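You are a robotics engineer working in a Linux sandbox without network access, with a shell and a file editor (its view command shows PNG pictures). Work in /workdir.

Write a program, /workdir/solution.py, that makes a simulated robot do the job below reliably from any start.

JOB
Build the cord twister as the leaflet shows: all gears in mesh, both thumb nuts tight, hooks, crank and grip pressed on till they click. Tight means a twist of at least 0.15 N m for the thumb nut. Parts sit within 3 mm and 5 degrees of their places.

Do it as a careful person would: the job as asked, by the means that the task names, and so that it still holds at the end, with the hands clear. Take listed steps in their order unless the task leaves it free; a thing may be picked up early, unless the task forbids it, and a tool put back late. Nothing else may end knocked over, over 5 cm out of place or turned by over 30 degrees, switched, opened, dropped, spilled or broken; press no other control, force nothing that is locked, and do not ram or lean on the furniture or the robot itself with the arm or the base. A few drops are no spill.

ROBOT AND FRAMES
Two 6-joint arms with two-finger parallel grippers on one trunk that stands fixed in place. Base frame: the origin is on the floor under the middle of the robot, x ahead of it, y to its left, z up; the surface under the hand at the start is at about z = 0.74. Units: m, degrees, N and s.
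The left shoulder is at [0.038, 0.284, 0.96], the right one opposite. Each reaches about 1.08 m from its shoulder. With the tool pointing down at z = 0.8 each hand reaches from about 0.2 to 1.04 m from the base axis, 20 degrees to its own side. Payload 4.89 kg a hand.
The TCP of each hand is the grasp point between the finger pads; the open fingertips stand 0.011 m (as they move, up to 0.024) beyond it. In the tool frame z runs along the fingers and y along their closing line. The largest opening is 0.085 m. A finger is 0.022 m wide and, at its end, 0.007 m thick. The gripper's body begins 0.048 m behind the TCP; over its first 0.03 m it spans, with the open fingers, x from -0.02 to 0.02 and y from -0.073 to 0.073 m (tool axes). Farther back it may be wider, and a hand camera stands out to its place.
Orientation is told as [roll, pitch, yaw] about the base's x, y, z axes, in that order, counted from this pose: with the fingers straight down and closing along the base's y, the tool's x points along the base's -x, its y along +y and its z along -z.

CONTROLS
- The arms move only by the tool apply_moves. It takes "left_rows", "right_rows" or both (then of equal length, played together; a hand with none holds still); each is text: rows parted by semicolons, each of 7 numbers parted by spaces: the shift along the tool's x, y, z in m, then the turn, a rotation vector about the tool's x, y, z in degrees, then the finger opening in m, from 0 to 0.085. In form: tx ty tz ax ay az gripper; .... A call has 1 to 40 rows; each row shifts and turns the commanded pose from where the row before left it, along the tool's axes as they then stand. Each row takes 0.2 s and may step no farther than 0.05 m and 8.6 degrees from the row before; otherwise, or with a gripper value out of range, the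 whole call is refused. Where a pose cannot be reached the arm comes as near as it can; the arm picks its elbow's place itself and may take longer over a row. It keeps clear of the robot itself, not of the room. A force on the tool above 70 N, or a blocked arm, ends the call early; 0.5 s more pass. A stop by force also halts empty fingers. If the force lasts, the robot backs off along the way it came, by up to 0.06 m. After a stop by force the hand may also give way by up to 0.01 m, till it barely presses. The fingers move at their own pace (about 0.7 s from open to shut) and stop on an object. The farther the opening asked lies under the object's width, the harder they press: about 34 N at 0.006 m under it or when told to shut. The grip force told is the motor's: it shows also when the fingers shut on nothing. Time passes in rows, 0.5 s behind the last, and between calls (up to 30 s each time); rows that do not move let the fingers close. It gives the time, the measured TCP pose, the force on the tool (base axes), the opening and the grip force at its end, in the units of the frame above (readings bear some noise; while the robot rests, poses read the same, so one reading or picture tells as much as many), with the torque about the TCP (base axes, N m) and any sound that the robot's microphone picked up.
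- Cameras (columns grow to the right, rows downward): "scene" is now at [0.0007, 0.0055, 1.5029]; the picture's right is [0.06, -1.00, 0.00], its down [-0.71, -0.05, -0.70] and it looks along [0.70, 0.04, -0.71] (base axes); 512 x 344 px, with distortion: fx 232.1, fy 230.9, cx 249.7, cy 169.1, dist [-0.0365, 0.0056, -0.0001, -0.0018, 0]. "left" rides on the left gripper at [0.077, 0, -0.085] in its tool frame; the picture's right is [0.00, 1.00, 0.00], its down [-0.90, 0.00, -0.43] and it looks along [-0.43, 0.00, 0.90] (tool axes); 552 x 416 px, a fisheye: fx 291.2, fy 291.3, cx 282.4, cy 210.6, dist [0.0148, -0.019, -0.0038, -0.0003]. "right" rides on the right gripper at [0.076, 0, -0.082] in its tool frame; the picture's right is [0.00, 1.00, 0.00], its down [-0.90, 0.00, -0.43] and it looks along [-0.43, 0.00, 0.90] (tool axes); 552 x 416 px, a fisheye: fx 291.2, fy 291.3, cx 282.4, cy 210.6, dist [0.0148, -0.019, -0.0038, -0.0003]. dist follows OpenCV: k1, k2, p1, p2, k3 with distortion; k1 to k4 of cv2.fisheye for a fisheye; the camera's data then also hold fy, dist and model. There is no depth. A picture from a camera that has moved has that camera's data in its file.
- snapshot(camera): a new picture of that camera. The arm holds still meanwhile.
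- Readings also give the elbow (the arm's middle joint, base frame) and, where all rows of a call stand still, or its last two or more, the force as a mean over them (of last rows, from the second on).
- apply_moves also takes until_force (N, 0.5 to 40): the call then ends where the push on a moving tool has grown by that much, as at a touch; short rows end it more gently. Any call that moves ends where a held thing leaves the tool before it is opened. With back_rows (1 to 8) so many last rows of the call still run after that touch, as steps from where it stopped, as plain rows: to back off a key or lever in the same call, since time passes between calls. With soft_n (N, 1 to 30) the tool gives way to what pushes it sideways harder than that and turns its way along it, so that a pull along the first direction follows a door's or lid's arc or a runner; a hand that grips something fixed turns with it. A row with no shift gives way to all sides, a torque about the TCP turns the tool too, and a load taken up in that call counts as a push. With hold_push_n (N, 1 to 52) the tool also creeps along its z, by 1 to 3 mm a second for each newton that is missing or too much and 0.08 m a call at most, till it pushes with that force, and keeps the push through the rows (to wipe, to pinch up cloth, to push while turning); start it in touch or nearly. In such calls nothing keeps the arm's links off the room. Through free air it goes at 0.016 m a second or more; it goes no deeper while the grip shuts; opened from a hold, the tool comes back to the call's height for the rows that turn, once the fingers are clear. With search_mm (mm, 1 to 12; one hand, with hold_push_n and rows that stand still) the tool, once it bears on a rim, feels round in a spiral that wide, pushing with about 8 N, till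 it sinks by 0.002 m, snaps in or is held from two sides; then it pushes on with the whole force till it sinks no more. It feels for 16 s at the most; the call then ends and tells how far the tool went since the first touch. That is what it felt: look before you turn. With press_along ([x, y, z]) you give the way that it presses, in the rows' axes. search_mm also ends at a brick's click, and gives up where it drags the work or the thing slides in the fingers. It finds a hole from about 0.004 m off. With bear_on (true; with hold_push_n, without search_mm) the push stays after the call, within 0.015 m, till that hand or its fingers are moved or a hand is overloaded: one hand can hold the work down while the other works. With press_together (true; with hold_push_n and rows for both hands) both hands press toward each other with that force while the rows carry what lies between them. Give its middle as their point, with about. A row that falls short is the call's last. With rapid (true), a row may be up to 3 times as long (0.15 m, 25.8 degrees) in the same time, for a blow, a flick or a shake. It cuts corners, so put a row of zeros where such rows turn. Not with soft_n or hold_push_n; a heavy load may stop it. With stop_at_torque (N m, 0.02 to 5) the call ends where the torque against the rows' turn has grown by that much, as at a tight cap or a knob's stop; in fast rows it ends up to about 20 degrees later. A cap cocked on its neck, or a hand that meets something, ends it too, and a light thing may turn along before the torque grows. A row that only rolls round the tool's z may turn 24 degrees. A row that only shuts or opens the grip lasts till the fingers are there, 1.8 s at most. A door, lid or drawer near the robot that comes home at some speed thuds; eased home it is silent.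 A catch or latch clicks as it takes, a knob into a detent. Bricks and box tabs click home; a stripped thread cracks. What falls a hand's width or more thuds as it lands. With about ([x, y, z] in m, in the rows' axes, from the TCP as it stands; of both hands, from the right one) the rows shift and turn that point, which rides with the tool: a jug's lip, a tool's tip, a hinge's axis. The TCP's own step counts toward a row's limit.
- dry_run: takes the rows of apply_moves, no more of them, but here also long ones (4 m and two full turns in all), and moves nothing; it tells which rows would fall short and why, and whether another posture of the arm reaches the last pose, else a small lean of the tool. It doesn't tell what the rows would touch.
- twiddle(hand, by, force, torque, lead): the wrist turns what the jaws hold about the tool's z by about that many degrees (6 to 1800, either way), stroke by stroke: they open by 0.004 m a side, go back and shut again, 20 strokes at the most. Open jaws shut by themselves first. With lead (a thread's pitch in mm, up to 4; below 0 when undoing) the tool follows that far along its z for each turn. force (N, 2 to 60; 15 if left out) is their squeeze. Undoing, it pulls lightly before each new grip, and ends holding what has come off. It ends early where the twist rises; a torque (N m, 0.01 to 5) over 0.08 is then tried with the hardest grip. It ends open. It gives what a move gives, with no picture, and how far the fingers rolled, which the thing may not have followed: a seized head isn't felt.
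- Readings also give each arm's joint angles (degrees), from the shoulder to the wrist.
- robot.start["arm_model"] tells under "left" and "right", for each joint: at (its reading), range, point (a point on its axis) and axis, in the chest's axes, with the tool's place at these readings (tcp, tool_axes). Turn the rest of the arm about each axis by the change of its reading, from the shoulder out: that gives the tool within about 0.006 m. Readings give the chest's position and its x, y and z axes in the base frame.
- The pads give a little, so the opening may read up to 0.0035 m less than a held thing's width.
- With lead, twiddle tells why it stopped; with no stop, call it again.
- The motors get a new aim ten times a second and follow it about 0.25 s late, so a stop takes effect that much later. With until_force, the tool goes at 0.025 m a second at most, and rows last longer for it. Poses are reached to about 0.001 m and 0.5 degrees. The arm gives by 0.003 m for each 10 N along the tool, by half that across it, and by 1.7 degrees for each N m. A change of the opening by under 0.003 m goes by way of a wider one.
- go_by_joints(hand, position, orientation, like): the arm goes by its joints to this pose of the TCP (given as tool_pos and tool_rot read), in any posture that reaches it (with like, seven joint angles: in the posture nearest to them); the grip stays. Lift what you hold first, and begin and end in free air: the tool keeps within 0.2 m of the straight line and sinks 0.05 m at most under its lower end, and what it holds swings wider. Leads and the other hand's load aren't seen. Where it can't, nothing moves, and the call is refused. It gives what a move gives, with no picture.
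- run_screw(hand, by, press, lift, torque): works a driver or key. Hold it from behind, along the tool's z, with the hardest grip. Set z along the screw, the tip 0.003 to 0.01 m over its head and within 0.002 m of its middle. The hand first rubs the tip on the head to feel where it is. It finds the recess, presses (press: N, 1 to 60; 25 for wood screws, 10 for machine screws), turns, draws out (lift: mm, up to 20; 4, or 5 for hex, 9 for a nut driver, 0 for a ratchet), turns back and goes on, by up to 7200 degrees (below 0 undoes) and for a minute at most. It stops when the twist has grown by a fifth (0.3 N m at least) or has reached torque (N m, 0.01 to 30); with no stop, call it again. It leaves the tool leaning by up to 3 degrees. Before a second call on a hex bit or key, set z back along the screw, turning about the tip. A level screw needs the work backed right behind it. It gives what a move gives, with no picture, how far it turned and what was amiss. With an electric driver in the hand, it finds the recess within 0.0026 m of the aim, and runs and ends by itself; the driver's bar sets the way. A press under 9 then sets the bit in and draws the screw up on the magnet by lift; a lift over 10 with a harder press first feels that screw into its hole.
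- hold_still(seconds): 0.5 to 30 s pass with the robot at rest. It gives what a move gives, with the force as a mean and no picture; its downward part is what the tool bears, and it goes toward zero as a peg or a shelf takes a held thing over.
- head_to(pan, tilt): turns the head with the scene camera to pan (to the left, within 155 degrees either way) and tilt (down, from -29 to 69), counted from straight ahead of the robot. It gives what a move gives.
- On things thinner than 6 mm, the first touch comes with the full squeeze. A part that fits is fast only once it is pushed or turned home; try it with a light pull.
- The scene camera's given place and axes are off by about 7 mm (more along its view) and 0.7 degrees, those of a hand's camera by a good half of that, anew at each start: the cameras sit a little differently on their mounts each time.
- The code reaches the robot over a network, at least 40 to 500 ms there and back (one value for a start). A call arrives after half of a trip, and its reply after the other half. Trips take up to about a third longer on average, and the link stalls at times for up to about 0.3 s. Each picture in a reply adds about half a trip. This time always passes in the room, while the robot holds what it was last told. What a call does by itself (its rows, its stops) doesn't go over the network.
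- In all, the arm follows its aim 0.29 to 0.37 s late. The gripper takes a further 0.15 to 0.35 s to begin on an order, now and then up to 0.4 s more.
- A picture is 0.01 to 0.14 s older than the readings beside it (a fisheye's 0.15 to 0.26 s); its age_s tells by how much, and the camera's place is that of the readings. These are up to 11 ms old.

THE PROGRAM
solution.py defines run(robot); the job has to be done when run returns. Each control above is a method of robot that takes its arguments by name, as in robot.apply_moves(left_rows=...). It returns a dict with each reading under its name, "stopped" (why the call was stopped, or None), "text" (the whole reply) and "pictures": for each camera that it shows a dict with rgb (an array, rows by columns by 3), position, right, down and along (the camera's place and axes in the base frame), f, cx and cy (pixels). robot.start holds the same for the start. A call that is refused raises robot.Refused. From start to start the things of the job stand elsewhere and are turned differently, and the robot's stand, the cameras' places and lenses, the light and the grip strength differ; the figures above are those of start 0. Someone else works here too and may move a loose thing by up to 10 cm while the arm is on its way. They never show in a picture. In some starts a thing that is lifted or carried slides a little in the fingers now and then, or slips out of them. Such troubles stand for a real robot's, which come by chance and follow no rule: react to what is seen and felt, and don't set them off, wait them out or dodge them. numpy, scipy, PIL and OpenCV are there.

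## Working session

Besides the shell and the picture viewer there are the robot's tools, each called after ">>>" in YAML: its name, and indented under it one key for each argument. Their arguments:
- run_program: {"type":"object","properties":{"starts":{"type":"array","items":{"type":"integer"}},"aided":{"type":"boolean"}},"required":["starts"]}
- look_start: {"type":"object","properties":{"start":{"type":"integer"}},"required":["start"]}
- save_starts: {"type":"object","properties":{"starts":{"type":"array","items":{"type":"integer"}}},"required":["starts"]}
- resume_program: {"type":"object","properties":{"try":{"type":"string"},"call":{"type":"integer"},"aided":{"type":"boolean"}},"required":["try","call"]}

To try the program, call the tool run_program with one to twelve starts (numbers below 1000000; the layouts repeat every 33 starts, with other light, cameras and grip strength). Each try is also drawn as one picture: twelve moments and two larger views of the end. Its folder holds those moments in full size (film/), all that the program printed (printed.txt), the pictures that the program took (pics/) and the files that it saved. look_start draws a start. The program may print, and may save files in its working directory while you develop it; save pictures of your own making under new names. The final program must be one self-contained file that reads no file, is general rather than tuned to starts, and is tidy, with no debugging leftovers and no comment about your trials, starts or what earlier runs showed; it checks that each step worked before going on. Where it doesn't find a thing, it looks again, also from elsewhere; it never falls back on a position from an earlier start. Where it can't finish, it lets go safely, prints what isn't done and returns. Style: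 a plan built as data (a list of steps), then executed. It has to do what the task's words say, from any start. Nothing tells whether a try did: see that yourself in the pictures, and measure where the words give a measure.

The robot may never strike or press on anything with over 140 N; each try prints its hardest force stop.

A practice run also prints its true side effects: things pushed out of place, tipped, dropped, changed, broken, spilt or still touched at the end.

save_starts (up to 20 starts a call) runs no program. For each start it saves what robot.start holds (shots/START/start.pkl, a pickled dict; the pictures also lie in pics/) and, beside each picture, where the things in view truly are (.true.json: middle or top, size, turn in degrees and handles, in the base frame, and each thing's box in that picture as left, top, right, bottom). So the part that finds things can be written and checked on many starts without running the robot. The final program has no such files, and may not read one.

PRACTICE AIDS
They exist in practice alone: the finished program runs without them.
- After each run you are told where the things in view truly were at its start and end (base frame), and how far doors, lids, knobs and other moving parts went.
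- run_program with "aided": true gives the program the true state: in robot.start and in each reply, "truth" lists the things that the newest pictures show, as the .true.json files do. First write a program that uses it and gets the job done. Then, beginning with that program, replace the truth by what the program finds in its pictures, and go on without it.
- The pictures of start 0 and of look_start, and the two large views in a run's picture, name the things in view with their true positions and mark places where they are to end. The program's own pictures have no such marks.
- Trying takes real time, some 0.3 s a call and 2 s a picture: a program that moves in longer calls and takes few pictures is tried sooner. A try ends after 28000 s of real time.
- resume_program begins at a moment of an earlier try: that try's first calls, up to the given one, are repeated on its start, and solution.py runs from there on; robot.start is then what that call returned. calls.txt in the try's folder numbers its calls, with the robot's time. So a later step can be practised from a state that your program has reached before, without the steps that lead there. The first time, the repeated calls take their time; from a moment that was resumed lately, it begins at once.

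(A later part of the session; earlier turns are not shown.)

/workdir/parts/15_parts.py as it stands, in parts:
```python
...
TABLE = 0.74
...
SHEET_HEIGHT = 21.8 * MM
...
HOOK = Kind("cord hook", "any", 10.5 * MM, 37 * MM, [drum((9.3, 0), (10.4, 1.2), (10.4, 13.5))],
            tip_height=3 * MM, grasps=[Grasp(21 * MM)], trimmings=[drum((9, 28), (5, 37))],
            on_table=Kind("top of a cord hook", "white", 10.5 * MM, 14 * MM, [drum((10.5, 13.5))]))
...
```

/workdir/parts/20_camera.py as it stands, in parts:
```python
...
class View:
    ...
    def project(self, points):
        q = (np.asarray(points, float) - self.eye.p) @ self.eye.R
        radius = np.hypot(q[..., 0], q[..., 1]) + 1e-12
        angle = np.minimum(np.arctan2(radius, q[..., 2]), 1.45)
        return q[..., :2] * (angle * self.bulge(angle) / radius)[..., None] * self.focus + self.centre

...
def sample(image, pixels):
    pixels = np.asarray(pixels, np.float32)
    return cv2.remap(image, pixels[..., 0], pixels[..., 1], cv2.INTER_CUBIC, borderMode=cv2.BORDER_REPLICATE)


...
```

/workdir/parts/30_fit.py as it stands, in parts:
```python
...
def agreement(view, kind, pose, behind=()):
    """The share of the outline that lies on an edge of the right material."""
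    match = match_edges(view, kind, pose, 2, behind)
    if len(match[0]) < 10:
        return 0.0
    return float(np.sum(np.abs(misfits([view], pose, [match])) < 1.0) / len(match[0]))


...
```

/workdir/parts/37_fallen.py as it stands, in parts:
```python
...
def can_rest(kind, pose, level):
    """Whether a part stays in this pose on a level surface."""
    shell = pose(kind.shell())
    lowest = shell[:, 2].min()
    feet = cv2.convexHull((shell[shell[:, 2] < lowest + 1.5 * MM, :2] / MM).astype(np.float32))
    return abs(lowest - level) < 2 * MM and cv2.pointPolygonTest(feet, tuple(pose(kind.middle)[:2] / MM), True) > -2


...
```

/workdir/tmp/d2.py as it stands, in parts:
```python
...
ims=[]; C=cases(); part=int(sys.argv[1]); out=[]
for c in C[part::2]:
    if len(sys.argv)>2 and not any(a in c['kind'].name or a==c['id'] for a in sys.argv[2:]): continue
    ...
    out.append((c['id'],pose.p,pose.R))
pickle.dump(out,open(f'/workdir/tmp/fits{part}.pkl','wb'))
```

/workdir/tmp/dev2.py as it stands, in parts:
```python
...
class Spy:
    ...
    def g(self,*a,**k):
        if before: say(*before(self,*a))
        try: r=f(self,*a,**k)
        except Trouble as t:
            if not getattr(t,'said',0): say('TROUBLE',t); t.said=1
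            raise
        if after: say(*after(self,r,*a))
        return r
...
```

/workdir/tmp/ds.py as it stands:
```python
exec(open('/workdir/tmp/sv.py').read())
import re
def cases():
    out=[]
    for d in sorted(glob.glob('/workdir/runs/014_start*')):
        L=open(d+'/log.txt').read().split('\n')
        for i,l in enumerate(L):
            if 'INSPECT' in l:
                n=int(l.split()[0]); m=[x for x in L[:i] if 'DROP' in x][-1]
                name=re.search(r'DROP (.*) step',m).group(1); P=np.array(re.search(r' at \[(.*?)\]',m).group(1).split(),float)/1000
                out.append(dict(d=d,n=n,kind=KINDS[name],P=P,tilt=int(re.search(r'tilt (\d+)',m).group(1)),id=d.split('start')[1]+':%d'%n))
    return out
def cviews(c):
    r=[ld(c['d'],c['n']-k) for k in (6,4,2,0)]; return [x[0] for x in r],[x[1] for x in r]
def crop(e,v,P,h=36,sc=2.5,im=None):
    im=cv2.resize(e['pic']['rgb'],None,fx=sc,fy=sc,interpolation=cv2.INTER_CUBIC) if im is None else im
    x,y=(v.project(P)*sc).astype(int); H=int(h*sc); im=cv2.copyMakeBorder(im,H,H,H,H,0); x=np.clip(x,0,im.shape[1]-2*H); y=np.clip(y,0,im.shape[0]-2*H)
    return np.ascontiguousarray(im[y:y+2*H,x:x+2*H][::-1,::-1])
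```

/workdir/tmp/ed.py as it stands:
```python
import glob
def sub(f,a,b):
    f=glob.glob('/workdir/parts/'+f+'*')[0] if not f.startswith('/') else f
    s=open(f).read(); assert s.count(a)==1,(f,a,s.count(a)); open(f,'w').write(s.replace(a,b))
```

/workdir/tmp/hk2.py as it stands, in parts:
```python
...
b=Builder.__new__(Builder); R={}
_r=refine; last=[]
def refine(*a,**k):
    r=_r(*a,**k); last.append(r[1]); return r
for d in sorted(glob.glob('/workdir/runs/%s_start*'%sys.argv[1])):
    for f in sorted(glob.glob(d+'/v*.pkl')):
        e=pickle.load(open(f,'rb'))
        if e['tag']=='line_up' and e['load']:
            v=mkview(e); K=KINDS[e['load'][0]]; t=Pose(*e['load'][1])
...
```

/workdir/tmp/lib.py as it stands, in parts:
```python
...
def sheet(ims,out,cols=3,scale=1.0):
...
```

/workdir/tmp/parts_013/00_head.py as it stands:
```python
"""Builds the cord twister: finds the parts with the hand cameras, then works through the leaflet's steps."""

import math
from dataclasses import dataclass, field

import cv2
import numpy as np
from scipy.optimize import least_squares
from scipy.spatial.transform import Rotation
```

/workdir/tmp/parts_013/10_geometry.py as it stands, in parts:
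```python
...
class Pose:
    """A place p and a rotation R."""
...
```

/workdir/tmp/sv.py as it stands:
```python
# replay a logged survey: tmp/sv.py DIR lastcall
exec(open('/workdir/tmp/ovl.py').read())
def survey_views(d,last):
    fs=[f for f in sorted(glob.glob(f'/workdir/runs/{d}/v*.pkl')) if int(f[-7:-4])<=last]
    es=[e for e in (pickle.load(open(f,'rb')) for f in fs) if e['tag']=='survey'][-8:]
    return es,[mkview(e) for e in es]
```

```bash
cd /workdir/tmp; cat > d4.py <<'E'
s=open('/workdir/tmp/d2.py').read().replace("ims=[];","""
_r=refine
def refine(v,k,g,f,re,*a):
    r=_r(v,k,g,f,re,*a)
    if f is UPRIGHT: print('   up',np.round(g.p*1000),np.round(r[0].p*1000),round(r[0].tilt),[round(agreement(x,k,r[0]),2) for x in v])
    return r
ims=[];""").replace('C[part::2]','C').replace("pickle.dump(","(")
exec(s)
E
python3 d4.py 0 0:141 0:66 14:205 0:159 | tr -s ' '
```

```text
 up [ 739. -125. 779.] [ 740. -122. 778.] 0 [0.15, 0.06, 0.38, 0.09]
 up [ 740. -122. 792.] [ 740. -121. 791.] 180 [0.18, 0.09, 0.54, 0.1]
0:66 cord hook true 0 fit 125 q 0.31 err [-0.6 -0.2 -0. ] cue 0.15 flipped 0.06 t 2 BAD
 up [737. 36. 771.] [738. 35. 773.] 0 [0.16, 0.2, 0.25, 0.24]
 up [738. 35. 786.] [738. 34. 788.] 180 [0.21, 0.24, 0.22, 0.17]
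0:141 cord hook true 0 fit 99 q 0.32 err [ 1.3 -0. 4.3] cue 0.11 flipped 0.08 t 2 BAD
 up [ 771. -347. 738.] [ 770. -348. 740.] 0 [0.77, 0.9, 0.95, 0.95]
 up [ 770. -348. 758.] [ 770. -348. 758.] 180 [0.82, 0.86, 0.92, 0.98]
0:159 thumb nut true 0 fit 12 q 0.94 err [-0.5 -0.3 0.1] cue 0.00 flipped 0.00 t 2 BAD
 up [837. -80. 742.] [842. -81. 747.] 0 [0.22, 0.22, 0.22, 0.23]
 up [842. -81. 761.] [842. -82. 763.] 180 [0.28, 0.21, 0.2, 0.14]
14:205 cord hook true 0 fit 65 q 0.35 err [ 16.4 -21.2 -10.5] cue 0.11 flipped 0.03 t 2 BAD
```

```bash
cd /workdir/tmp; python3 - <<'E'
from ed import sub
sub('37','score += sample(patch, view.project(points))','score += np.sqrt(np.maximum(sample(patch, view.project(points)), 0))')
sub('37','+ 0.03 * (pose.tilt < 0.1)','+ 0.07 * level')
sub('37','''        sunk = pose''','''        level = not 0.1 < pose.tilt < 179.9
        sunk = pose''')
sub('37','''any(can_rest(kind, pose, level) for level in (TABLE, TABLE + SHEET_HEIGHT))''','''any(can_rest(kind, pose, z) for z in (TABLE, TABLE + SHEET_HEIGHT))''')
E
python3 d4.py 0 0:141 0:66 14:205 0:159 | tr -s ' '
```

```text
 up [ 739. -123. 775.] [ 740. -121. 778.] 0 [0.18, 0.04, 0.37, 0.07]
 up [ 740. -121. 791.] [ 740. -121. 791.] 180 [0.18, 0.08, 0.56, 0.09]
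0:66 cord hook true 0 fit 180 q 0.23 err [-8.1 -1.5 -8.1] cue 0.15 flipped 0.11 t 2 BAD
 up [739. 34. 767.] [738. 34. 772.] 0 [0.18, 0.2, 0.26, 0.29]
 up [738. 34. 786.] [738. 34. 788.] 180 [0.23, 0.26, 0.22, 0.18]
0:141 cord hook true 0 fit 82 q 0.34 err [ 0.3 -9.5 5.3] cue 0.15 flipped 0.05 t 2 BAD
 up [ 771. -347. 738.] [ 770. -348. 740.] 0 [0.77, 0.9, 0.95, 0.95]
 up [ 770. -348. 758.] [ 770. -348. 758.] 180 [0.82, 0.86, 0.92, 0.98]
0:159 thumb nut true 0 fit 0 q 0.89 err [-0.1 0.1 -0.4] cue 0.00 flipped 0.00 t 2 
 up [837. -80. 740.] [842. -81. 747.] 0 [0.22, 0.25, 0.24, 0.23]
 up [842. -81. 761.] [842. -82. 764.] 180 [0.27, 0.16, 0.16, 0.11]
14:205 cord hook true 0 fit 65 q 0.35 err [ 16.3 -21.3 -10.2] cue 0.11 flipped 0.03 t 2 BAD
```

```bash
cd /workdir/tmp; cat > d5.py <<'E'
exec(open('/workdir/tmp/ds.py').read())
ims=[]
for c in cases():
    if c['id'] in ('0:66','14:205','0:141'):
        es,vs=cviews(c); K=HOOK
        true=Pose((c['P'][0],c['P'][1],.7618)); r=refine(vs,K.on_table,true,UPRIGHT,(4,3,2)); print(np.round(r[0].p*1000),[round(agreement(x,K.on_table,r[0]),2) for x in vs],refine(vs,K,true,UPRIGHT,(4,3,2))[1])
        for e,v in zip(es,vs):
            tint=v.tint('white'); size=.6*.0105*v.focus[0]/np.linalg.norm(v.eye.p-c['P']); patch=cv2.GaussianBlur(tint,(0,0),size)-cv2.GaussianBlur(tint,(0,0),2*size)
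            im=cv2.resize(np.clip(128+patch*600,0,255).astype(np.uint8),None,fx=1.5,fy=1.5); ims.append(crop(e,v,c['P'],60,1.5,im)); ims.append(crop(e,v,c['P'],60,1.5))
sheet(ims,'/workdir/tmp/m.png',8)
E
python3 d5.py
```

```text
[ 748. -120.  761.] [0.31, 0.83, 0.94, 0.92] 0.7808219178082192
[749.  32. 761.] [0.75, 0.91, 0.86, 0.34] 0.6643835616438356
[836. -60. 762.] [0.43, 0.75, 0.88, 0.37] 0.7191780821917808
```

View /workdir/tmp/m.png

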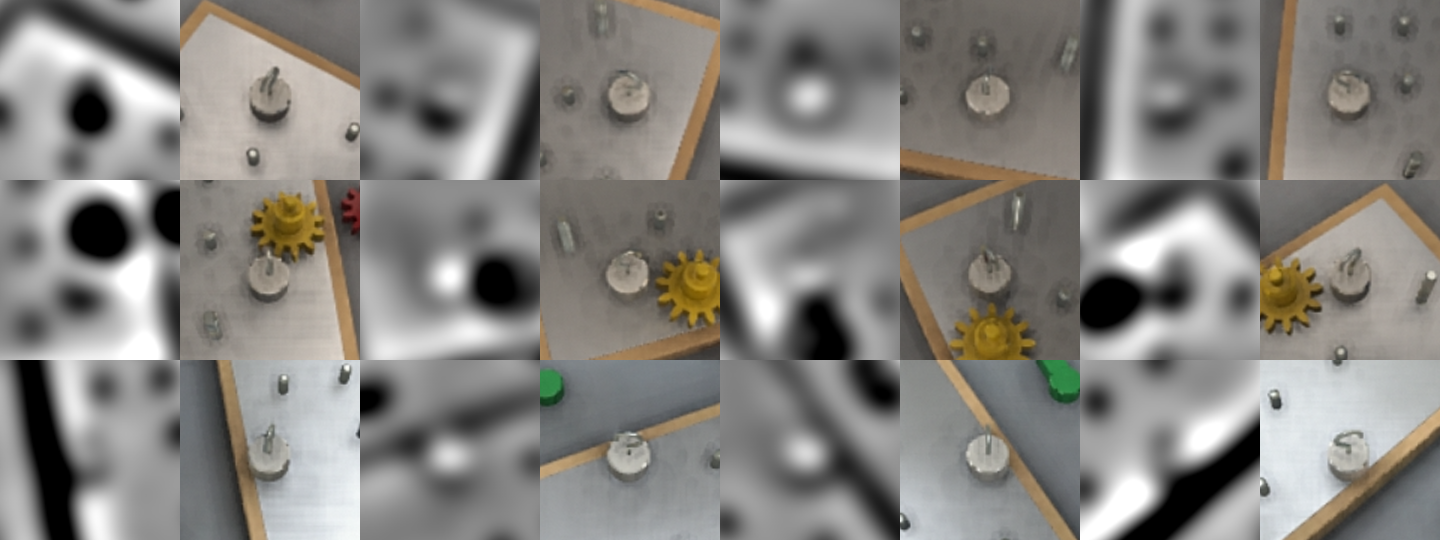

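```bash
cd /workdir; wc -l parts/*; cat parts/00_head.py parts/10_geometry.py parts/15_parts.py parts/17_gripper.py parts/18_plan.py
```

```text
   12 parts/00_head.py
   80 parts/10_geometry.py
  134 parts/15_parts.py
   31 parts/17_gripper.py
   33 parts/18_plan.py
  150 parts/20_camera.py
  121 parts/30_fit.py
  146 parts/35_survey.py
   87 parts/37_fallen.py
  142 parts/40_arm.py
  240 parts/50_bench.py
  381 parts/60_build.py
 1557 total
"""Builds the cord twister: finds the parts with the hand cameras, then works through the leaflet's steps."""

import copy
import math
from dataclasses import dataclass, field

import cv2
import numpy as np
from scipy.optimize import least_squares
from scipy.spatial.transform import Rotation


# ------------------------------------------------------------------ geometry

MM = 0.001
UP = np.array([0.0, 0.0, 1.0])
TOOL_DOWN = np.diag([-1.0, 1.0, -1.0])


def turn(vector):
    """Rotation matrix of a rotation vector given in degrees."""
    return cv2.Rodrigues(np.radians(np.asarray(vector, float)))[0]


def turn_vector(matrix):
    return Rotation.from_matrix(matrix).as_rotvec(degrees=True)


def wrap(angle, period=360.0):
    return (angle + period / 2) % period - period / 2


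def bearing(vector):
    return math.degrees(math.atan2(vector[1], vector[0]))


def gap(a, b):
    """Distance between two points, seen from above."""
    return math.hypot(a[0] - b[0], a[1] - b[1])


class Pose:
    """A place p and a rotation R."""

    def __init__(self, p=(0, 0, 0), R=None):
        self.p = np.array(p, float)
        self.R = np.eye(3) if R is None else R

    @staticmethod
    def flat(x, y, z, yaw=0.0):
        return Pose((x, y, z), turn((0, 0, yaw)))

    def __matmul__(self, other):
        return Pose(self(other.p), self.R @ other.R)

    def __call__(self, points):
        return np.asarray(points, float) @ self.R.T + self.p

    def inverse(self):
        return Pose(-self.R.T @ self.p, self.R.T)

    def shifted(self, shift):
        return Pose(self.p + shift, self.R)

    def raised(self, height):
        return self.shifted(UP * height)

    def at_level(self, z):
        return self.raised(z - self.p[2])

    def nudged(self, step):
        """Shifted by step[:3] (mm) and turned in place by step[3:] (degrees), in the outer axes."""
        return Pose(self.p + step[:3] * MM, turn(step[3:]) @ self.R)

    @property
    def yaw(self):
        return bearing(self.R[:, 0])

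    @property
    def tilt(self):
        return math.degrees(math.acos(np.clip(self.R[2, 2], -1, 1)))


def tool_axes(yaw, lean=0.0):
    """Tool pointing down, turned by yaw, with its fingers swung away from the camera by lean."""
    return turn((0, 0, yaw)) @ turn((0, -lean, 0)) @ TOOL_DOWN


def tool_yaw(R):
    return bearing(np.cross(R[:, 1], UP))


# ------------------------------------------------------------------ the kit (sizes in mm)

def drum(*profile, at=(0, 0)):
    """Convex turned solid from (radius, height) pairs."""
    angle = np.linspace(0, 2 * np.pi, 40, endpoint=False)
    return np.vstack([np.c_[at[0] + r * np.cos(angle), at[1] + r * np.sin(angle), np.full(40, z)]
                      for r, z in profile]) * MM


def block(xs, ys, zs):
    return np.array([(x, y, z) for x in xs for y in ys for z in zs], float) * MM


def gear(teeth, spigot):
    pitch = 1.5 * teeth
    tooth = np.vstack([block([pitch + r], (-w, w), (0, 7.5)) for r, w in ((-4.7, 1.8), (-0.4, 2.0), (2.6, 0.7))])
    solids = [drum((pitch - 3.7, 0), (pitch - 3.7, 7.5)), drum((7.9, 7.5), (7.9, 21.5), (6.7, 22.7))]
    solids += [tooth @ turn((0, 0, 360 * k / teeth)).T for k in range(teeth)]
    return solids + [drum((3.2, 22.7), (3.2, 29.2), (2.4, 30))] * spigot


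def straight_edge(start, end, z):
    """Samples (point, normal) of a level edge that has its material on the left."""
    start, end = np.array(start, float), np.array(end, float)
    length = np.linalg.norm(end - start)
    along = (end - start) / length
    return [((*(start + along * s), z), (along[1], -along[0], 0)) for s in np.arange(1.5, length - 1, 2.0)]


def round_edge(centre, radius, z, side, span=(0, 360)):
    """Samples of a level arc with the material inside (side 1) or outside (side -1)."""
    count = int(radius * math.radians(span[1] - span[0]) / 1.3) + 2
    return [((centre[0] + radius * math.cos(a), centre[1] + radius * math.sin(a), z),
             (side * math.cos(a), side * math.sin(a), 0)) for a in np.radians(np.linspace(*span, count, endpoint=False))]


def edge_table(samples):
    points, normals = (np.array(column, float) for column in zip(*samples))
    return points * MM, normals


def rectangle_edges(a, b, z, way):
    corners = [(a, b), (-a, b), (-a, -b), (a, -b)][::way]
    return [s for k in range(4) for s in straight_edge(corners[k - 1], corners[k], z)]


TABLE = 0.74
REST_HEIGHT = 16 * MM
SHEET_HEIGHT = 21.8 * MM
CROSS = 25.0
IDLER_PIN = (CROSS, 0)
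HOOK_PINS = [(CROSS - 36, 0), (CROSS + 36, 0), (CROSS, 36), (CROSS, -36)]
LARGE_PIN = (CROSS - 81, 0)
PINS = [IDLER_PIN, *HOOK_PINS, LARGE_PIN]
STUDS = [(-107, 0), (107, 0)]
PIN_ROW = sorted(u for u, v in PINS + STUDS if v == 0)
CRANK_ARM = 25.0


def plate_edges(bar=15.0, arm=15.0):
    samples = []
    for s in (1, -1):
        for a, b in (((113, bar), (CROSS + arm + 3, bar)), ((CROSS + arm, bar + 3), (CROSS + arm, 40)),
                     ((CROSS - arm, 40), (CROSS - arm, bar + 3)), ((CROSS - arm - 3, bar), (-113, bar))):
            samples += straight_edge(*[(x, s * y) for x, y in (a, b)][::s], 8)
        samples += straight_edge((s * 121, -s * 7), (s * 121, s * 7), 8)
    for holes, radius in ((PINS, 8.55), (STUDS, 3.45)):
        samples += [s for hole in holes for s in round_edge(hole, radius, 8, -1)]
    return edge_table(samples)


@dataclass
class Grasp:
    """Where the fingers close: the spot on the part, its width there, and the tool's yaws on it (None for any)."""
    width: float
    spot: tuple = (0, 0)
    yaws: tuple = None


@dataclass(eq=False)
class Kind:
    """What a part looks like and how it is held. Its origin is the middle of its underside."""
    name: str
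    tint: str
    radius: float
    height: float
    solids: list = None
    edges: tuple = None
    period: float = 0.0
    tip_height: float = 0.0
    grasps: list = None
    on_table: "Kind" = None
    trimmings: list = field(default_factory=list)

    @property
    def middle(self):
        return np.vstack(self.solids or [self.edges[0]]).mean(0)

    def shell(self):
        """Points all over the part, for keeping clear of it."""
        return np.vstack((self.solids or [self.edges[0]]) + self.trimmings)


def gear_kind(name, tint, teeth, spigot):
    return Kind(name, tint, (1.5 * teeth + 2.6) * MM, (30 if spigot else 22.7) * MM, gear(teeth, spigot),
                period=360 / teeth, tip_height=10.5 * MM, grasps=[Grasp(16 * MM)])


IDLER = gear_kind("idler gear", "red", 12, False)
HOOK_GEAR = gear_kind("hook gear", "yellow", 12, True)
LARGE_GEAR = gear_kind("large gear", "blue", 18, True)
SPACER = Kind("spacer", "dark", 8 * MM, 9.5 * MM, [drum((7.4, 0), (7.9, 0.5), (7.9, 9), (7.4, 9.5))],
              tip_height=2 * MM, grasps=[Grasp(16 * MM)])
NUT = Kind("thumb nut", "dark", 13 * MM, 14 * MM, [drum((12.8, 5), (12.8, 13.5)), drum((7.5, 0), (7.5, 5))],
           tip_height=3 * MM, grasps=[Grasp(26 * MM)])
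HOOK = Kind("cord hook", "any", 10.5 * MM, 37 * MM, [drum((9.3, 0), (10.4, 1.2), (10.4, 13.5))],
            tip_height=3 * MM, grasps=[Grasp(21 * MM)], trimmings=[drum((9, 28), (5, 37))],
            on_table=Kind("top of a cord hook", "white", 10.5 * MM, 14 * MM, [drum((10.5, 13.5))]))
CRANK = Kind("crank", "green", 32 * MM, 20 * MM,
             [drum((10.2, 0), (10.2, 12)), np.vstack([drum((6.5, 0), (6.5, 12), at=(x, 0)) for x in (0, CRANK_ARM)])],
             period=360, tip_height=2.5 * MM, trimmings=[drum((3, 20), at=(CRANK_ARM, 0))],
             grasps=[Grasp(21 * MM, yaws=(0, 180)), Grasp(42 * MM, (10.6, 0), (90, -90))])
GRIP = Kind("crank grip", "red", 8 * MM, 27.2 * MM, [drum((6.3, 0), (8, 8), (8, 21.4), (5.2, 27.2))],
            tip_height=7 * MM, grasps=[Grasp(16 * MM)])
PLATE = Kind("cross plate", "pale", 122 * MM, 8 * MM, edges=plate_edges(), period=360, tip_height=1.5 * MM,
             grasps=[Grasp(30 * MM, (-7, 0), (0, 180))] + [Grasp(30 * MM, (CROSS, v), (90, -90)) for v in (36, -36)])
PLATE_BLOCKS = [block((-121, 121), (-15, 15), (0, 8)), block((CROSS - 15, CROSS + 15), (-52, 52), (0, 8))]
PLATE_REST = Kind("rest of the plate", "pale", 98 * MM, REST_HEIGHT, edges=edge_table(rectangle_edges(97, 24, 16, 1)))
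BASE = Kind("base", "wood", 157 * MM, 32 * MM, period=360, tip_height=2 * MM,
            edges=edge_table(rectangle_edges(130, 62, 0, -1) + rectangle_edges(139.6, 69.7, -1.2, 1)),
            trimmings=[drum((3, 12), at=pin) for pin in PINS] + [drum((3, 31.2), at=stud) for stud in STUDS],
            grasps=[Grasp((b - a + 5.5) * MM, ((a + b) / 2, 0), (90, -90)) for a, b in zip(PIN_ROW, PIN_ROW[1:])])


# ------------------------------------------------------------------ the gripper

def finger_length(width):
    """How far the fingertips stand beyond the TCP at an opening."""
    return float(np.interp(width, (0, 0.015, 0.026, 0.04, 0.06, 0.085), (0.024, 0.0243, 0.0238, 0.0224, 0.0187, 0.011)))


def gripper_solids(width):
    """The fingers and the gripper's body in the tool's axes."""
    w, tip = width / 2 / MM, finger_length(width) / MM
    solids = [block((-38, 38), (-45, 45), (-60, -75)), block((-20, 20), (-73, 73), (-48, -75))]
    for s in (1, -1):
        knuckle = block((-15, 15), (s * w, s * (w + 25)), (tip - 36, tip - 52))
        solids += [block((-11, 11), (s * w, s * (w + 7.5)), (tip, tip - 38)),
                   np.vstack([block((-8, 8), (s * (w + 6), s * (w + 10)), [tip - 8]), knuckle]),
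                   np.vstack([knuckle, block((-20, 20), (s * 8, s * 70), [-60])])]
    return solids


def clearance(tool, shut, opening, points):
    """The least distance from points to the hand, with its fingers anywhere between two widths."""
    x, y, z = (tool.inverse()(points) / MM).T
    above_tips = finger_length(shut) / MM - z
    half_x = np.interp(above_tips, (0, 38, 70, 100, 105), (11, 12, 20, 20, 58))
    outer = np.minimum(opening / 2 / MM + np.interp(above_tips, (0, 6, 7, 46, 95), (7.5, 7.5, 13, 32, 60)), 75)
    inner = np.where(above_tips < 65, shut / 2 / MM, 0)
    fingers = np.max([np.abs(x) - half_x, np.abs(y) - outer, inner - np.abs(y), -3 * above_tips], 0)
    camera = np.max([np.abs(x - 78) - 17, np.abs(y) - 25, z + 84], 0)
    return min(fingers.min(), camera.min()) * MM


# ------------------------------------------------------------------ the leaflet

@dataclass(eq=False)
class Step:
    """One part to fit: its spot and level on the base, how far above that it meets its pin (mm), how it is made
    fast, and the earlier step whose part it meshes with or sits on."""
    kind: Kind
    spot: tuple
    level: float
    entry: float
    finish: str = "rest"
    mate: "Step" = None


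IDLER_STEP = Step(IDLER, IDLER_PIN, 0, 12)
HOOK_GEAR_STEPS = [Step(HOOK_GEAR, pin, 0, 12, mate=IDLER_STEP) for pin in HOOK_PINS]
CRANK_STEP = Step(CRANK, LARGE_PIN, 22.7, 7.3, "click")
PLAN = [
    IDLER_STEP,
    *HOOK_GEAR_STEPS,
    Step(LARGE_GEAR, LARGE_PIN, 0, 12, mate=HOOK_GEAR_STEPS[0]),
    *[Step(SPACER, stud, 0, 31.2) for stud in STUDS],
    Step(PLATE, (0, 0), 9.5, 21.7),
    *[Step(NUT, stud, 17.5, 13.7, "screw") for stud in STUDS],
    *[Step(HOOK, pin, 22.7, 7.3, "click") for pin in HOOK_PINS],
    CRANK_STEP,
    Step(GRIP, (LARGE_PIN[0] + CRANK_ARM, 0), 34.7, 7.5, "click", CRANK_STEP),
]
THREAD_PITCH = 1.0
THREAD_START = 5.8 * MM
NUT_TORQUE = 0.25
```

```bash
cd /workdir; cat parts/20_camera.py parts/30_fit.py
```

```text
# ------------------------------------------------------------------ pictures

TINTS = {
    "yellow": lambda r, g, b, total: 2.5 * (np.minimum(r, g) - b) / total,
    "red": lambda r, g, b, total: 2.0 * (r - np.maximum(g, b)) / total,
    "blue": lambda r, g, b, total: 2.5 * (b - r) / total,
    "green": lambda r, g, b, total: 3.0 * (g - np.maximum(r, b)) / total,
    "wood": lambda r, g, b, total: 4.5 * (r - b) / total,
    "any": lambda r, g, b, total: np.log(np.dstack([r, g, b]) + 0.08),
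    "dark": lambda r, g, b, total: -np.log(np.maximum(np.maximum(r, g), b) + 0.08),
    "white": lambda r, g, b, total: 1.6 * np.log(0.5 * (g + b) + 0.08),
    "pale": lambda r, g, b, total: 1.6 * np.log(0.5 * (r + g) + 0.08) + 2.0 * (r - b) / total,
}


def tint_of(rgb, name):
    """How much each pixel looks like the named material."""
    r, g, b = cv2.split(cv2.GaussianBlur(np.maximum(rgb, 0), (0, 0), 0.6))
    return TINTS[name](r, g, b, r + g + b + 0.25)


def fall(inside, outside):
    """How much a tint falls from inside to outside. For the tint of any material, every change counts."""
    change = inside - outside
    return change if change.ndim == 2 else np.linalg.norm(change, axis=2) - 0.04


class View:
    """A picture of a hand camera, with the table's grey as 1. `mount` is the camera's pose on the tool."""

    def __init__(self, picture, grey, tool, mount, width):
        self.rgb = (picture["rgb"] / grey).astype(np.float32)
        self.tints = {}
        self.focus = np.array([picture["f"], picture["fy"]])
        self.centre = np.array([picture["cx"], picture["cy"]])
        self.dist = np.array(picture["dist"], float)
        self.tool, self.width = tool, width
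        self.remount(mount)

    def remount(self, mount):
        self.mount, self.eye, self.open = mount, self.tool @ mount, None

    def shows(self, pixels, behind=()):
        """Which pixels lie in the picture, clear of the gripper and of the solids named."""
        if self.open is None:
            rows, columns = np.indices(self.rgb.shape[:2])
            inside = np.hypot(columns - self.centre[0], rows - self.centre[1]) < 1.0 * self.focus[0]
            self.open = np.pad(inside[4:-4, 4:-4], 4).astype(np.uint8)
            self.blank(self.open, [self.tool(solid) for solid in gripper_solids(self.width)])
        mask = self.blank(self.open.copy(), behind) if len(behind) else self.open
        k = np.clip(np.round(pixels), 0, np.array(mask.shape[::-1]) - 1).astype(int)
        return mask[k[..., 1], k[..., 0]] > 0

    def blank(self, mask, solids):
        for solid in solids:
            between = (solid[:, None] + solid[None]).reshape(-1, 3) / 2 if len(solid) <= 16 else solid
            hull = cv2.convexHull(np.round(self.project(between)).astype(np.int32))
            cv2.fillConvexPoly(mask, hull, 0)
            cv2.polylines(mask, [hull], True, 0, 4)
        return mask

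    def without(self, solids):
        """A copy in which these solids are painted out."""
        view = copy.copy(self)
        kept = self.blank(np.ones(self.rgb.shape[:2], np.uint8), solids)
        view.rgb, view.tints = np.where(kept[..., None], self.rgb, np.float32(1)), {}
        view.open = kept * self.shows(np.indices(kept.shape[::-1]).T)
        return view

    def tint(self, name):
        if name not in self.tints:
            self.tints[name] = tint_of(self.rgb, name)
        return self.tints[name]

    def bulge(self, angle):
        k, a = self.dist, angle * angle
        return 1 + a * (k[0] + a * (k[1] + a * (k[2] + a * k[3])))

    def project(self, points):
        q = (np.asarray(points, float) - self.eye.p) @ self.eye.R
        radius = np.hypot(q[..., 0], q[..., 1]) + 1e-12
        angle = np.minimum(np.arctan2(radius, q[..., 2]), 1.45)
        return q[..., :2] * (angle * self.bulge(angle) / radius)[..., None] * self.focus + self.centre

    def rays(self, pixels):
        q = (np.asarray(pixels, float) - self.centre) / self.focus
        radius = np.hypot(q[..., 0], q[..., 1]) + 1e-12
        angle = radius
        for _ in range(6):
            angle = radius / self.bulge(angle)
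        ray = np.concatenate([q * (np.sin(angle) / radius)[..., None], np.cos(angle)[..., None]], -1)
        return ray @ self.eye.R.T

    def at_height(self, pixels, z):
        ray = self.rays(pixels)
        return self.eye.p + ray * ((z - self.eye.p[2]) / np.minimum(ray[..., 2], -1e-3))[..., None]


def sample(image, pixels):
    pixels = np.asarray(pixels, np.float32)
    return cv2.remap(image, pixels[..., 0], pixels[..., 1], cv2.INTER_CUBIC, borderMode=cv2.BORDER_REPLICATE)


def silhouette(view, solids, pose):
    """Points (in the thing's own axes) on the outline of a union of convex solids, and the outline's normals."""
    spots, hulls = [], []
    for solid in solids:
        pixels = view.project(pose(solid))
        order = cv2.convexHull(pixels.astype(np.float32), clockwise=False, returnPoints=False)[:, 0]
        order = np.append(order, order[0])
        hull, corners = pixels[order], solid[order]
        sides = np.diff(hull, axis=0)
        length = np.hypot(sides[:, 0], sides[:, 1]) + 1e-9
        run = np.append(0, np.cumsum(length))
        at = np.linspace(0, run[-1], int(np.clip(run[-1] / 1.3, 4, 400)), endpoint=False)
        k = np.searchsorted(run, at, side="right") - 1
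        share = ((at - run[k]) / length[k])[:, None]
        spots.append((corners[k] + share * (corners[k + 1] - corners[k]), hull[k] + share * sides[k],
                      np.c_[sides[k, 1], -sides[k, 0]] / length[k, None]))
        hulls.append(hull)
    points, pixels, normals = (np.concatenate(column) for column in zip(*spots))
    corner = np.floor(pixels.min(0)) - 5
    size = ((np.ceil(pixels.max(0)) + 5 - corner) * 3).astype(int)
    cover = np.zeros((size[1], size[0]), np.uint8)
    for hull in hulls:
        cv2.fillConvexPoly(cover, np.round((hull - corner) * 48).astype(np.int32), 1, shift=4)
    free = np.ones(len(points), bool)
    for out in (0.8, 1.6, 2.4):
        k = np.round((pixels + out * normals - corner) * 3).astype(int)
        free &= cover[k[:, 1], k[:, 0]] == 0
    return points[free], normals[free]


def find_edges(view, tint, pixels, normals, reach):
    """Along each normal, where the tint falls most steeply: the offsets (px) and the drops there."""
    steps = np.arange(-reach - 2, reach + 2.01, 0.25)
    line = pixels[:, None] + normals[:, None] * steps[None, :, None]
    level, colour = sample(view.tint(tint), line), sample(view.rgb, line)
    drop = fall(level[:, :-8], level[:, 8:])
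    change = np.linalg.norm(colour[:, 1:-7] - colour[:, 7:-1], axis=2)
    steps, row = steps[4:-4], np.arange(len(pixels))
    k = np.clip(np.argmax(drop * np.exp(-0.5 * (steps / reach) ** 2), 1), 1, len(steps) - 2)
    strength = drop[row, k]
    for _ in range(4):
        k = np.clip(k + (change[row, k + 1] > change[row, k]) - (change[row, k - 1] > change[row, k]), 1, len(steps) - 2)
    before, peak, after = change[row, k - 1], change[row, k], change[row, k + 1]
    bend = np.minimum(before - 2 * peak + after, -1e-6)
    return steps[k] + 0.25 * np.clip(0.5 * (before - after) / bend, -1, 1), strength


# ------------------------------------------------------------------ fitting shapes to pictures

EDGE_DROP = 0.09
ON_TABLE = np.diag([20.0, 20, 0, 0, 0, 20])


def outline(view, kind, pose, behind=()):
    """The visible edge points of a thing: in its own axes, as pixels, and their normals in the picture."""
    if kind.solids:
        points, normals = silhouette(view, kind.solids, pose)
        pixels = view.project(pose(points))
    else:
        points, outward = kind.edges
        if kind is BASE:
            side_shows = ((pose.inverse()(view.eye.p) - points) * outward).sum(1) > -5 * MM
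            keep = (points[:, 2] == 0) | ~side_shows
            points, outward = points[keep], outward[keep]
        pixels = view.project(pose(points))
        along = view.project(pose(points + 0.1 * MM * np.cross(UP, outward))) - pixels
        normals = np.c_[-along[:, 1], along[:, 0]] / (np.linalg.norm(along, axis=1)[:, None] + 1e-12)
    seen = view.shows(pixels, behind)
    return points[seen], pixels[seen], normals[seen]


def base_sides_seen(view, pose, behind=()):
    """How many edge points a view has on the base's short sides, and on its long ones."""
    u = np.abs(outline(view, BASE, pose, behind)[0][:, 0]) / MM
    short = np.isclose(u, 130) | np.isclose(u, 139.6)
    return np.array([short.sum(), (~short).sum()])


def match_edges(view, kind, pose, reach, behind=()):
    """Edge points of the model, the picture's edges next to them, their normals, and which of those are real."""
    points, pixels, normals = outline(view, kind, pose, behind)
    if not len(points):
        return points, pixels, normals, np.zeros(0, bool)
    offset, drop = find_edges(view, kind.tint, pixels, normals, reach)
    return points, pixels + normals * offset[:, None], normals, drop > EDGE_DROP


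def misfits(views, pose, matches):
    """How far (px) the model's edge points lie off the real edges that they were matched with."""
    return np.concatenate([((view.project(pose(points)) - pixels) * normals).sum(1)[real]
                           for view, (points, pixels, normals, real) in zip(views, matches)])


def agreement(view, kind, pose, behind=()):
    """The share of the outline that lies on an edge of the right material."""
    match = match_edges(view, kind, pose, 2, behind)
    if len(match[0]) < 10:
        return 0.0
    return float(np.sum(np.abs(misfits([view], pose, [match])) < 1.0) / len(match[0]))


def robust_steps(residuals, x, scale):
    """Gauss-Newton steps that discount outliers. x counts in units of its expected spread."""
    for _ in range(3):
        r = residuals(x)
        slope = np.array([(residuals(x + 1e-3 * e) - r) / 1e-3 for e in np.eye(len(x))]).T
        weight = 1 / (1 + (r / scale) ** 2)
        x = x - np.linalg.solve(slope.T @ (slope * weight[:, None]) + np.eye(len(x)), slope.T @ (weight * r) + x)
    return x


def refine(views, kind, guess, freedom, reaches=(3, 2, 2), behind=()):
    """Fits a pose to the edges. The columns of `freedom` are the ways (mm, degrees) in which it may be off."""
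    x = np.zeros(freedom.shape[1])
    for reach in reaches:
        matches = [match_edges(view, kind, guess.nudged(freedom @ x), reach, behind) for view in views]
        x = robust_steps(lambda y: misfits(views, guess.nudged(freedom @ y), matches), x, 0.25 * reach)
    pose = guess.nudged(freedom @ x)
    return pose, float(np.mean([agreement(view, kind, pose, behind) for view in views]))


def contrast(view, kind, pose, shifts, behind=(), depth=1.5):
    """For each shift in the picture, how much more the inside of the outline has the thing's tint than the outside."""
    _, pixels, normals = outline(view, kind, pose, behind)
    if len(pixels) < 10:
        return np.full(len(shifts), -1.0)
    stride = len(pixels) // 150 + 1
    at, normals = pixels[None, ::stride] + shifts[:, None], normals[::stride] * depth
    tint = view.tint(kind.tint)
    return np.clip(fall(sample(tint, at - normals), sample(tint, at + normals)), -0.4, 0.4).mean(1)


def locate(view, kind, guess, radius, turns=None):
    """Finds an upright thing within `radius` of a guess, at the guess's height."""
    if turns is None:
        turns = np.arange(0, kind.period, 4 if kind.period < 360 else 10) if kind.period else [0]
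    middle = guess.p + UP * min(kind.height / 2, 8 * MM)
    span = radius * view.focus[0] / np.linalg.norm(middle - view.eye.p)
    grid = np.linspace(-span, span, int(np.clip(span, 2, 20)) * 2 + 1)
    shifts = np.stack(np.meshgrid(grid, grid), -1).reshape(-1, 2)
    poses = [guess.nudged(np.array([0, 0, 0, 0, 0, angle])) for angle in turns]
    scores = np.array([contrast(view, kind, pose, shifts) for pose in poses])
    best, shift = np.unravel_index(np.argmax(scores), scores.shape)
    moved = view.at_height(view.project(middle) + shifts[shift], middle[2]) - middle
    return refine([view], kind, poses[best].shifted(moved), ON_TABLE, (4, 3, 2))


def calibrate(views, base):
    """Fits the camera's mount and the base's pose to pictures taken from several sides."""
    stated = views[0].mount
    spread = np.array([5.0, 5, 8, 0.6, 0.6, 0.6])
    freedom = np.diag([20.0, 20, 0.3, 0, 0, 10])
    x = np.zeros(12)

    def apply(y):
        mount = stated.nudged(y[:6] * spread)
        for view in views:
            view.remount(mount)
        return base.nudged(freedom @ y[6:])

    for reach in (16, 12, 8, 5, 3, 2, 2):
        pose = apply(x)
        matches = [match_edges(view, BASE, pose, reach) for view in views]
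        x = robust_steps(lambda y: misfits(views, apply(y), matches), x, 0.25 * reach)
    pose = apply(x)
    return views[0].mount, Pose((*pose.p[:2], base.p[2]), pose.R), min(agreement(v, BASE, pose) for v in views)
```

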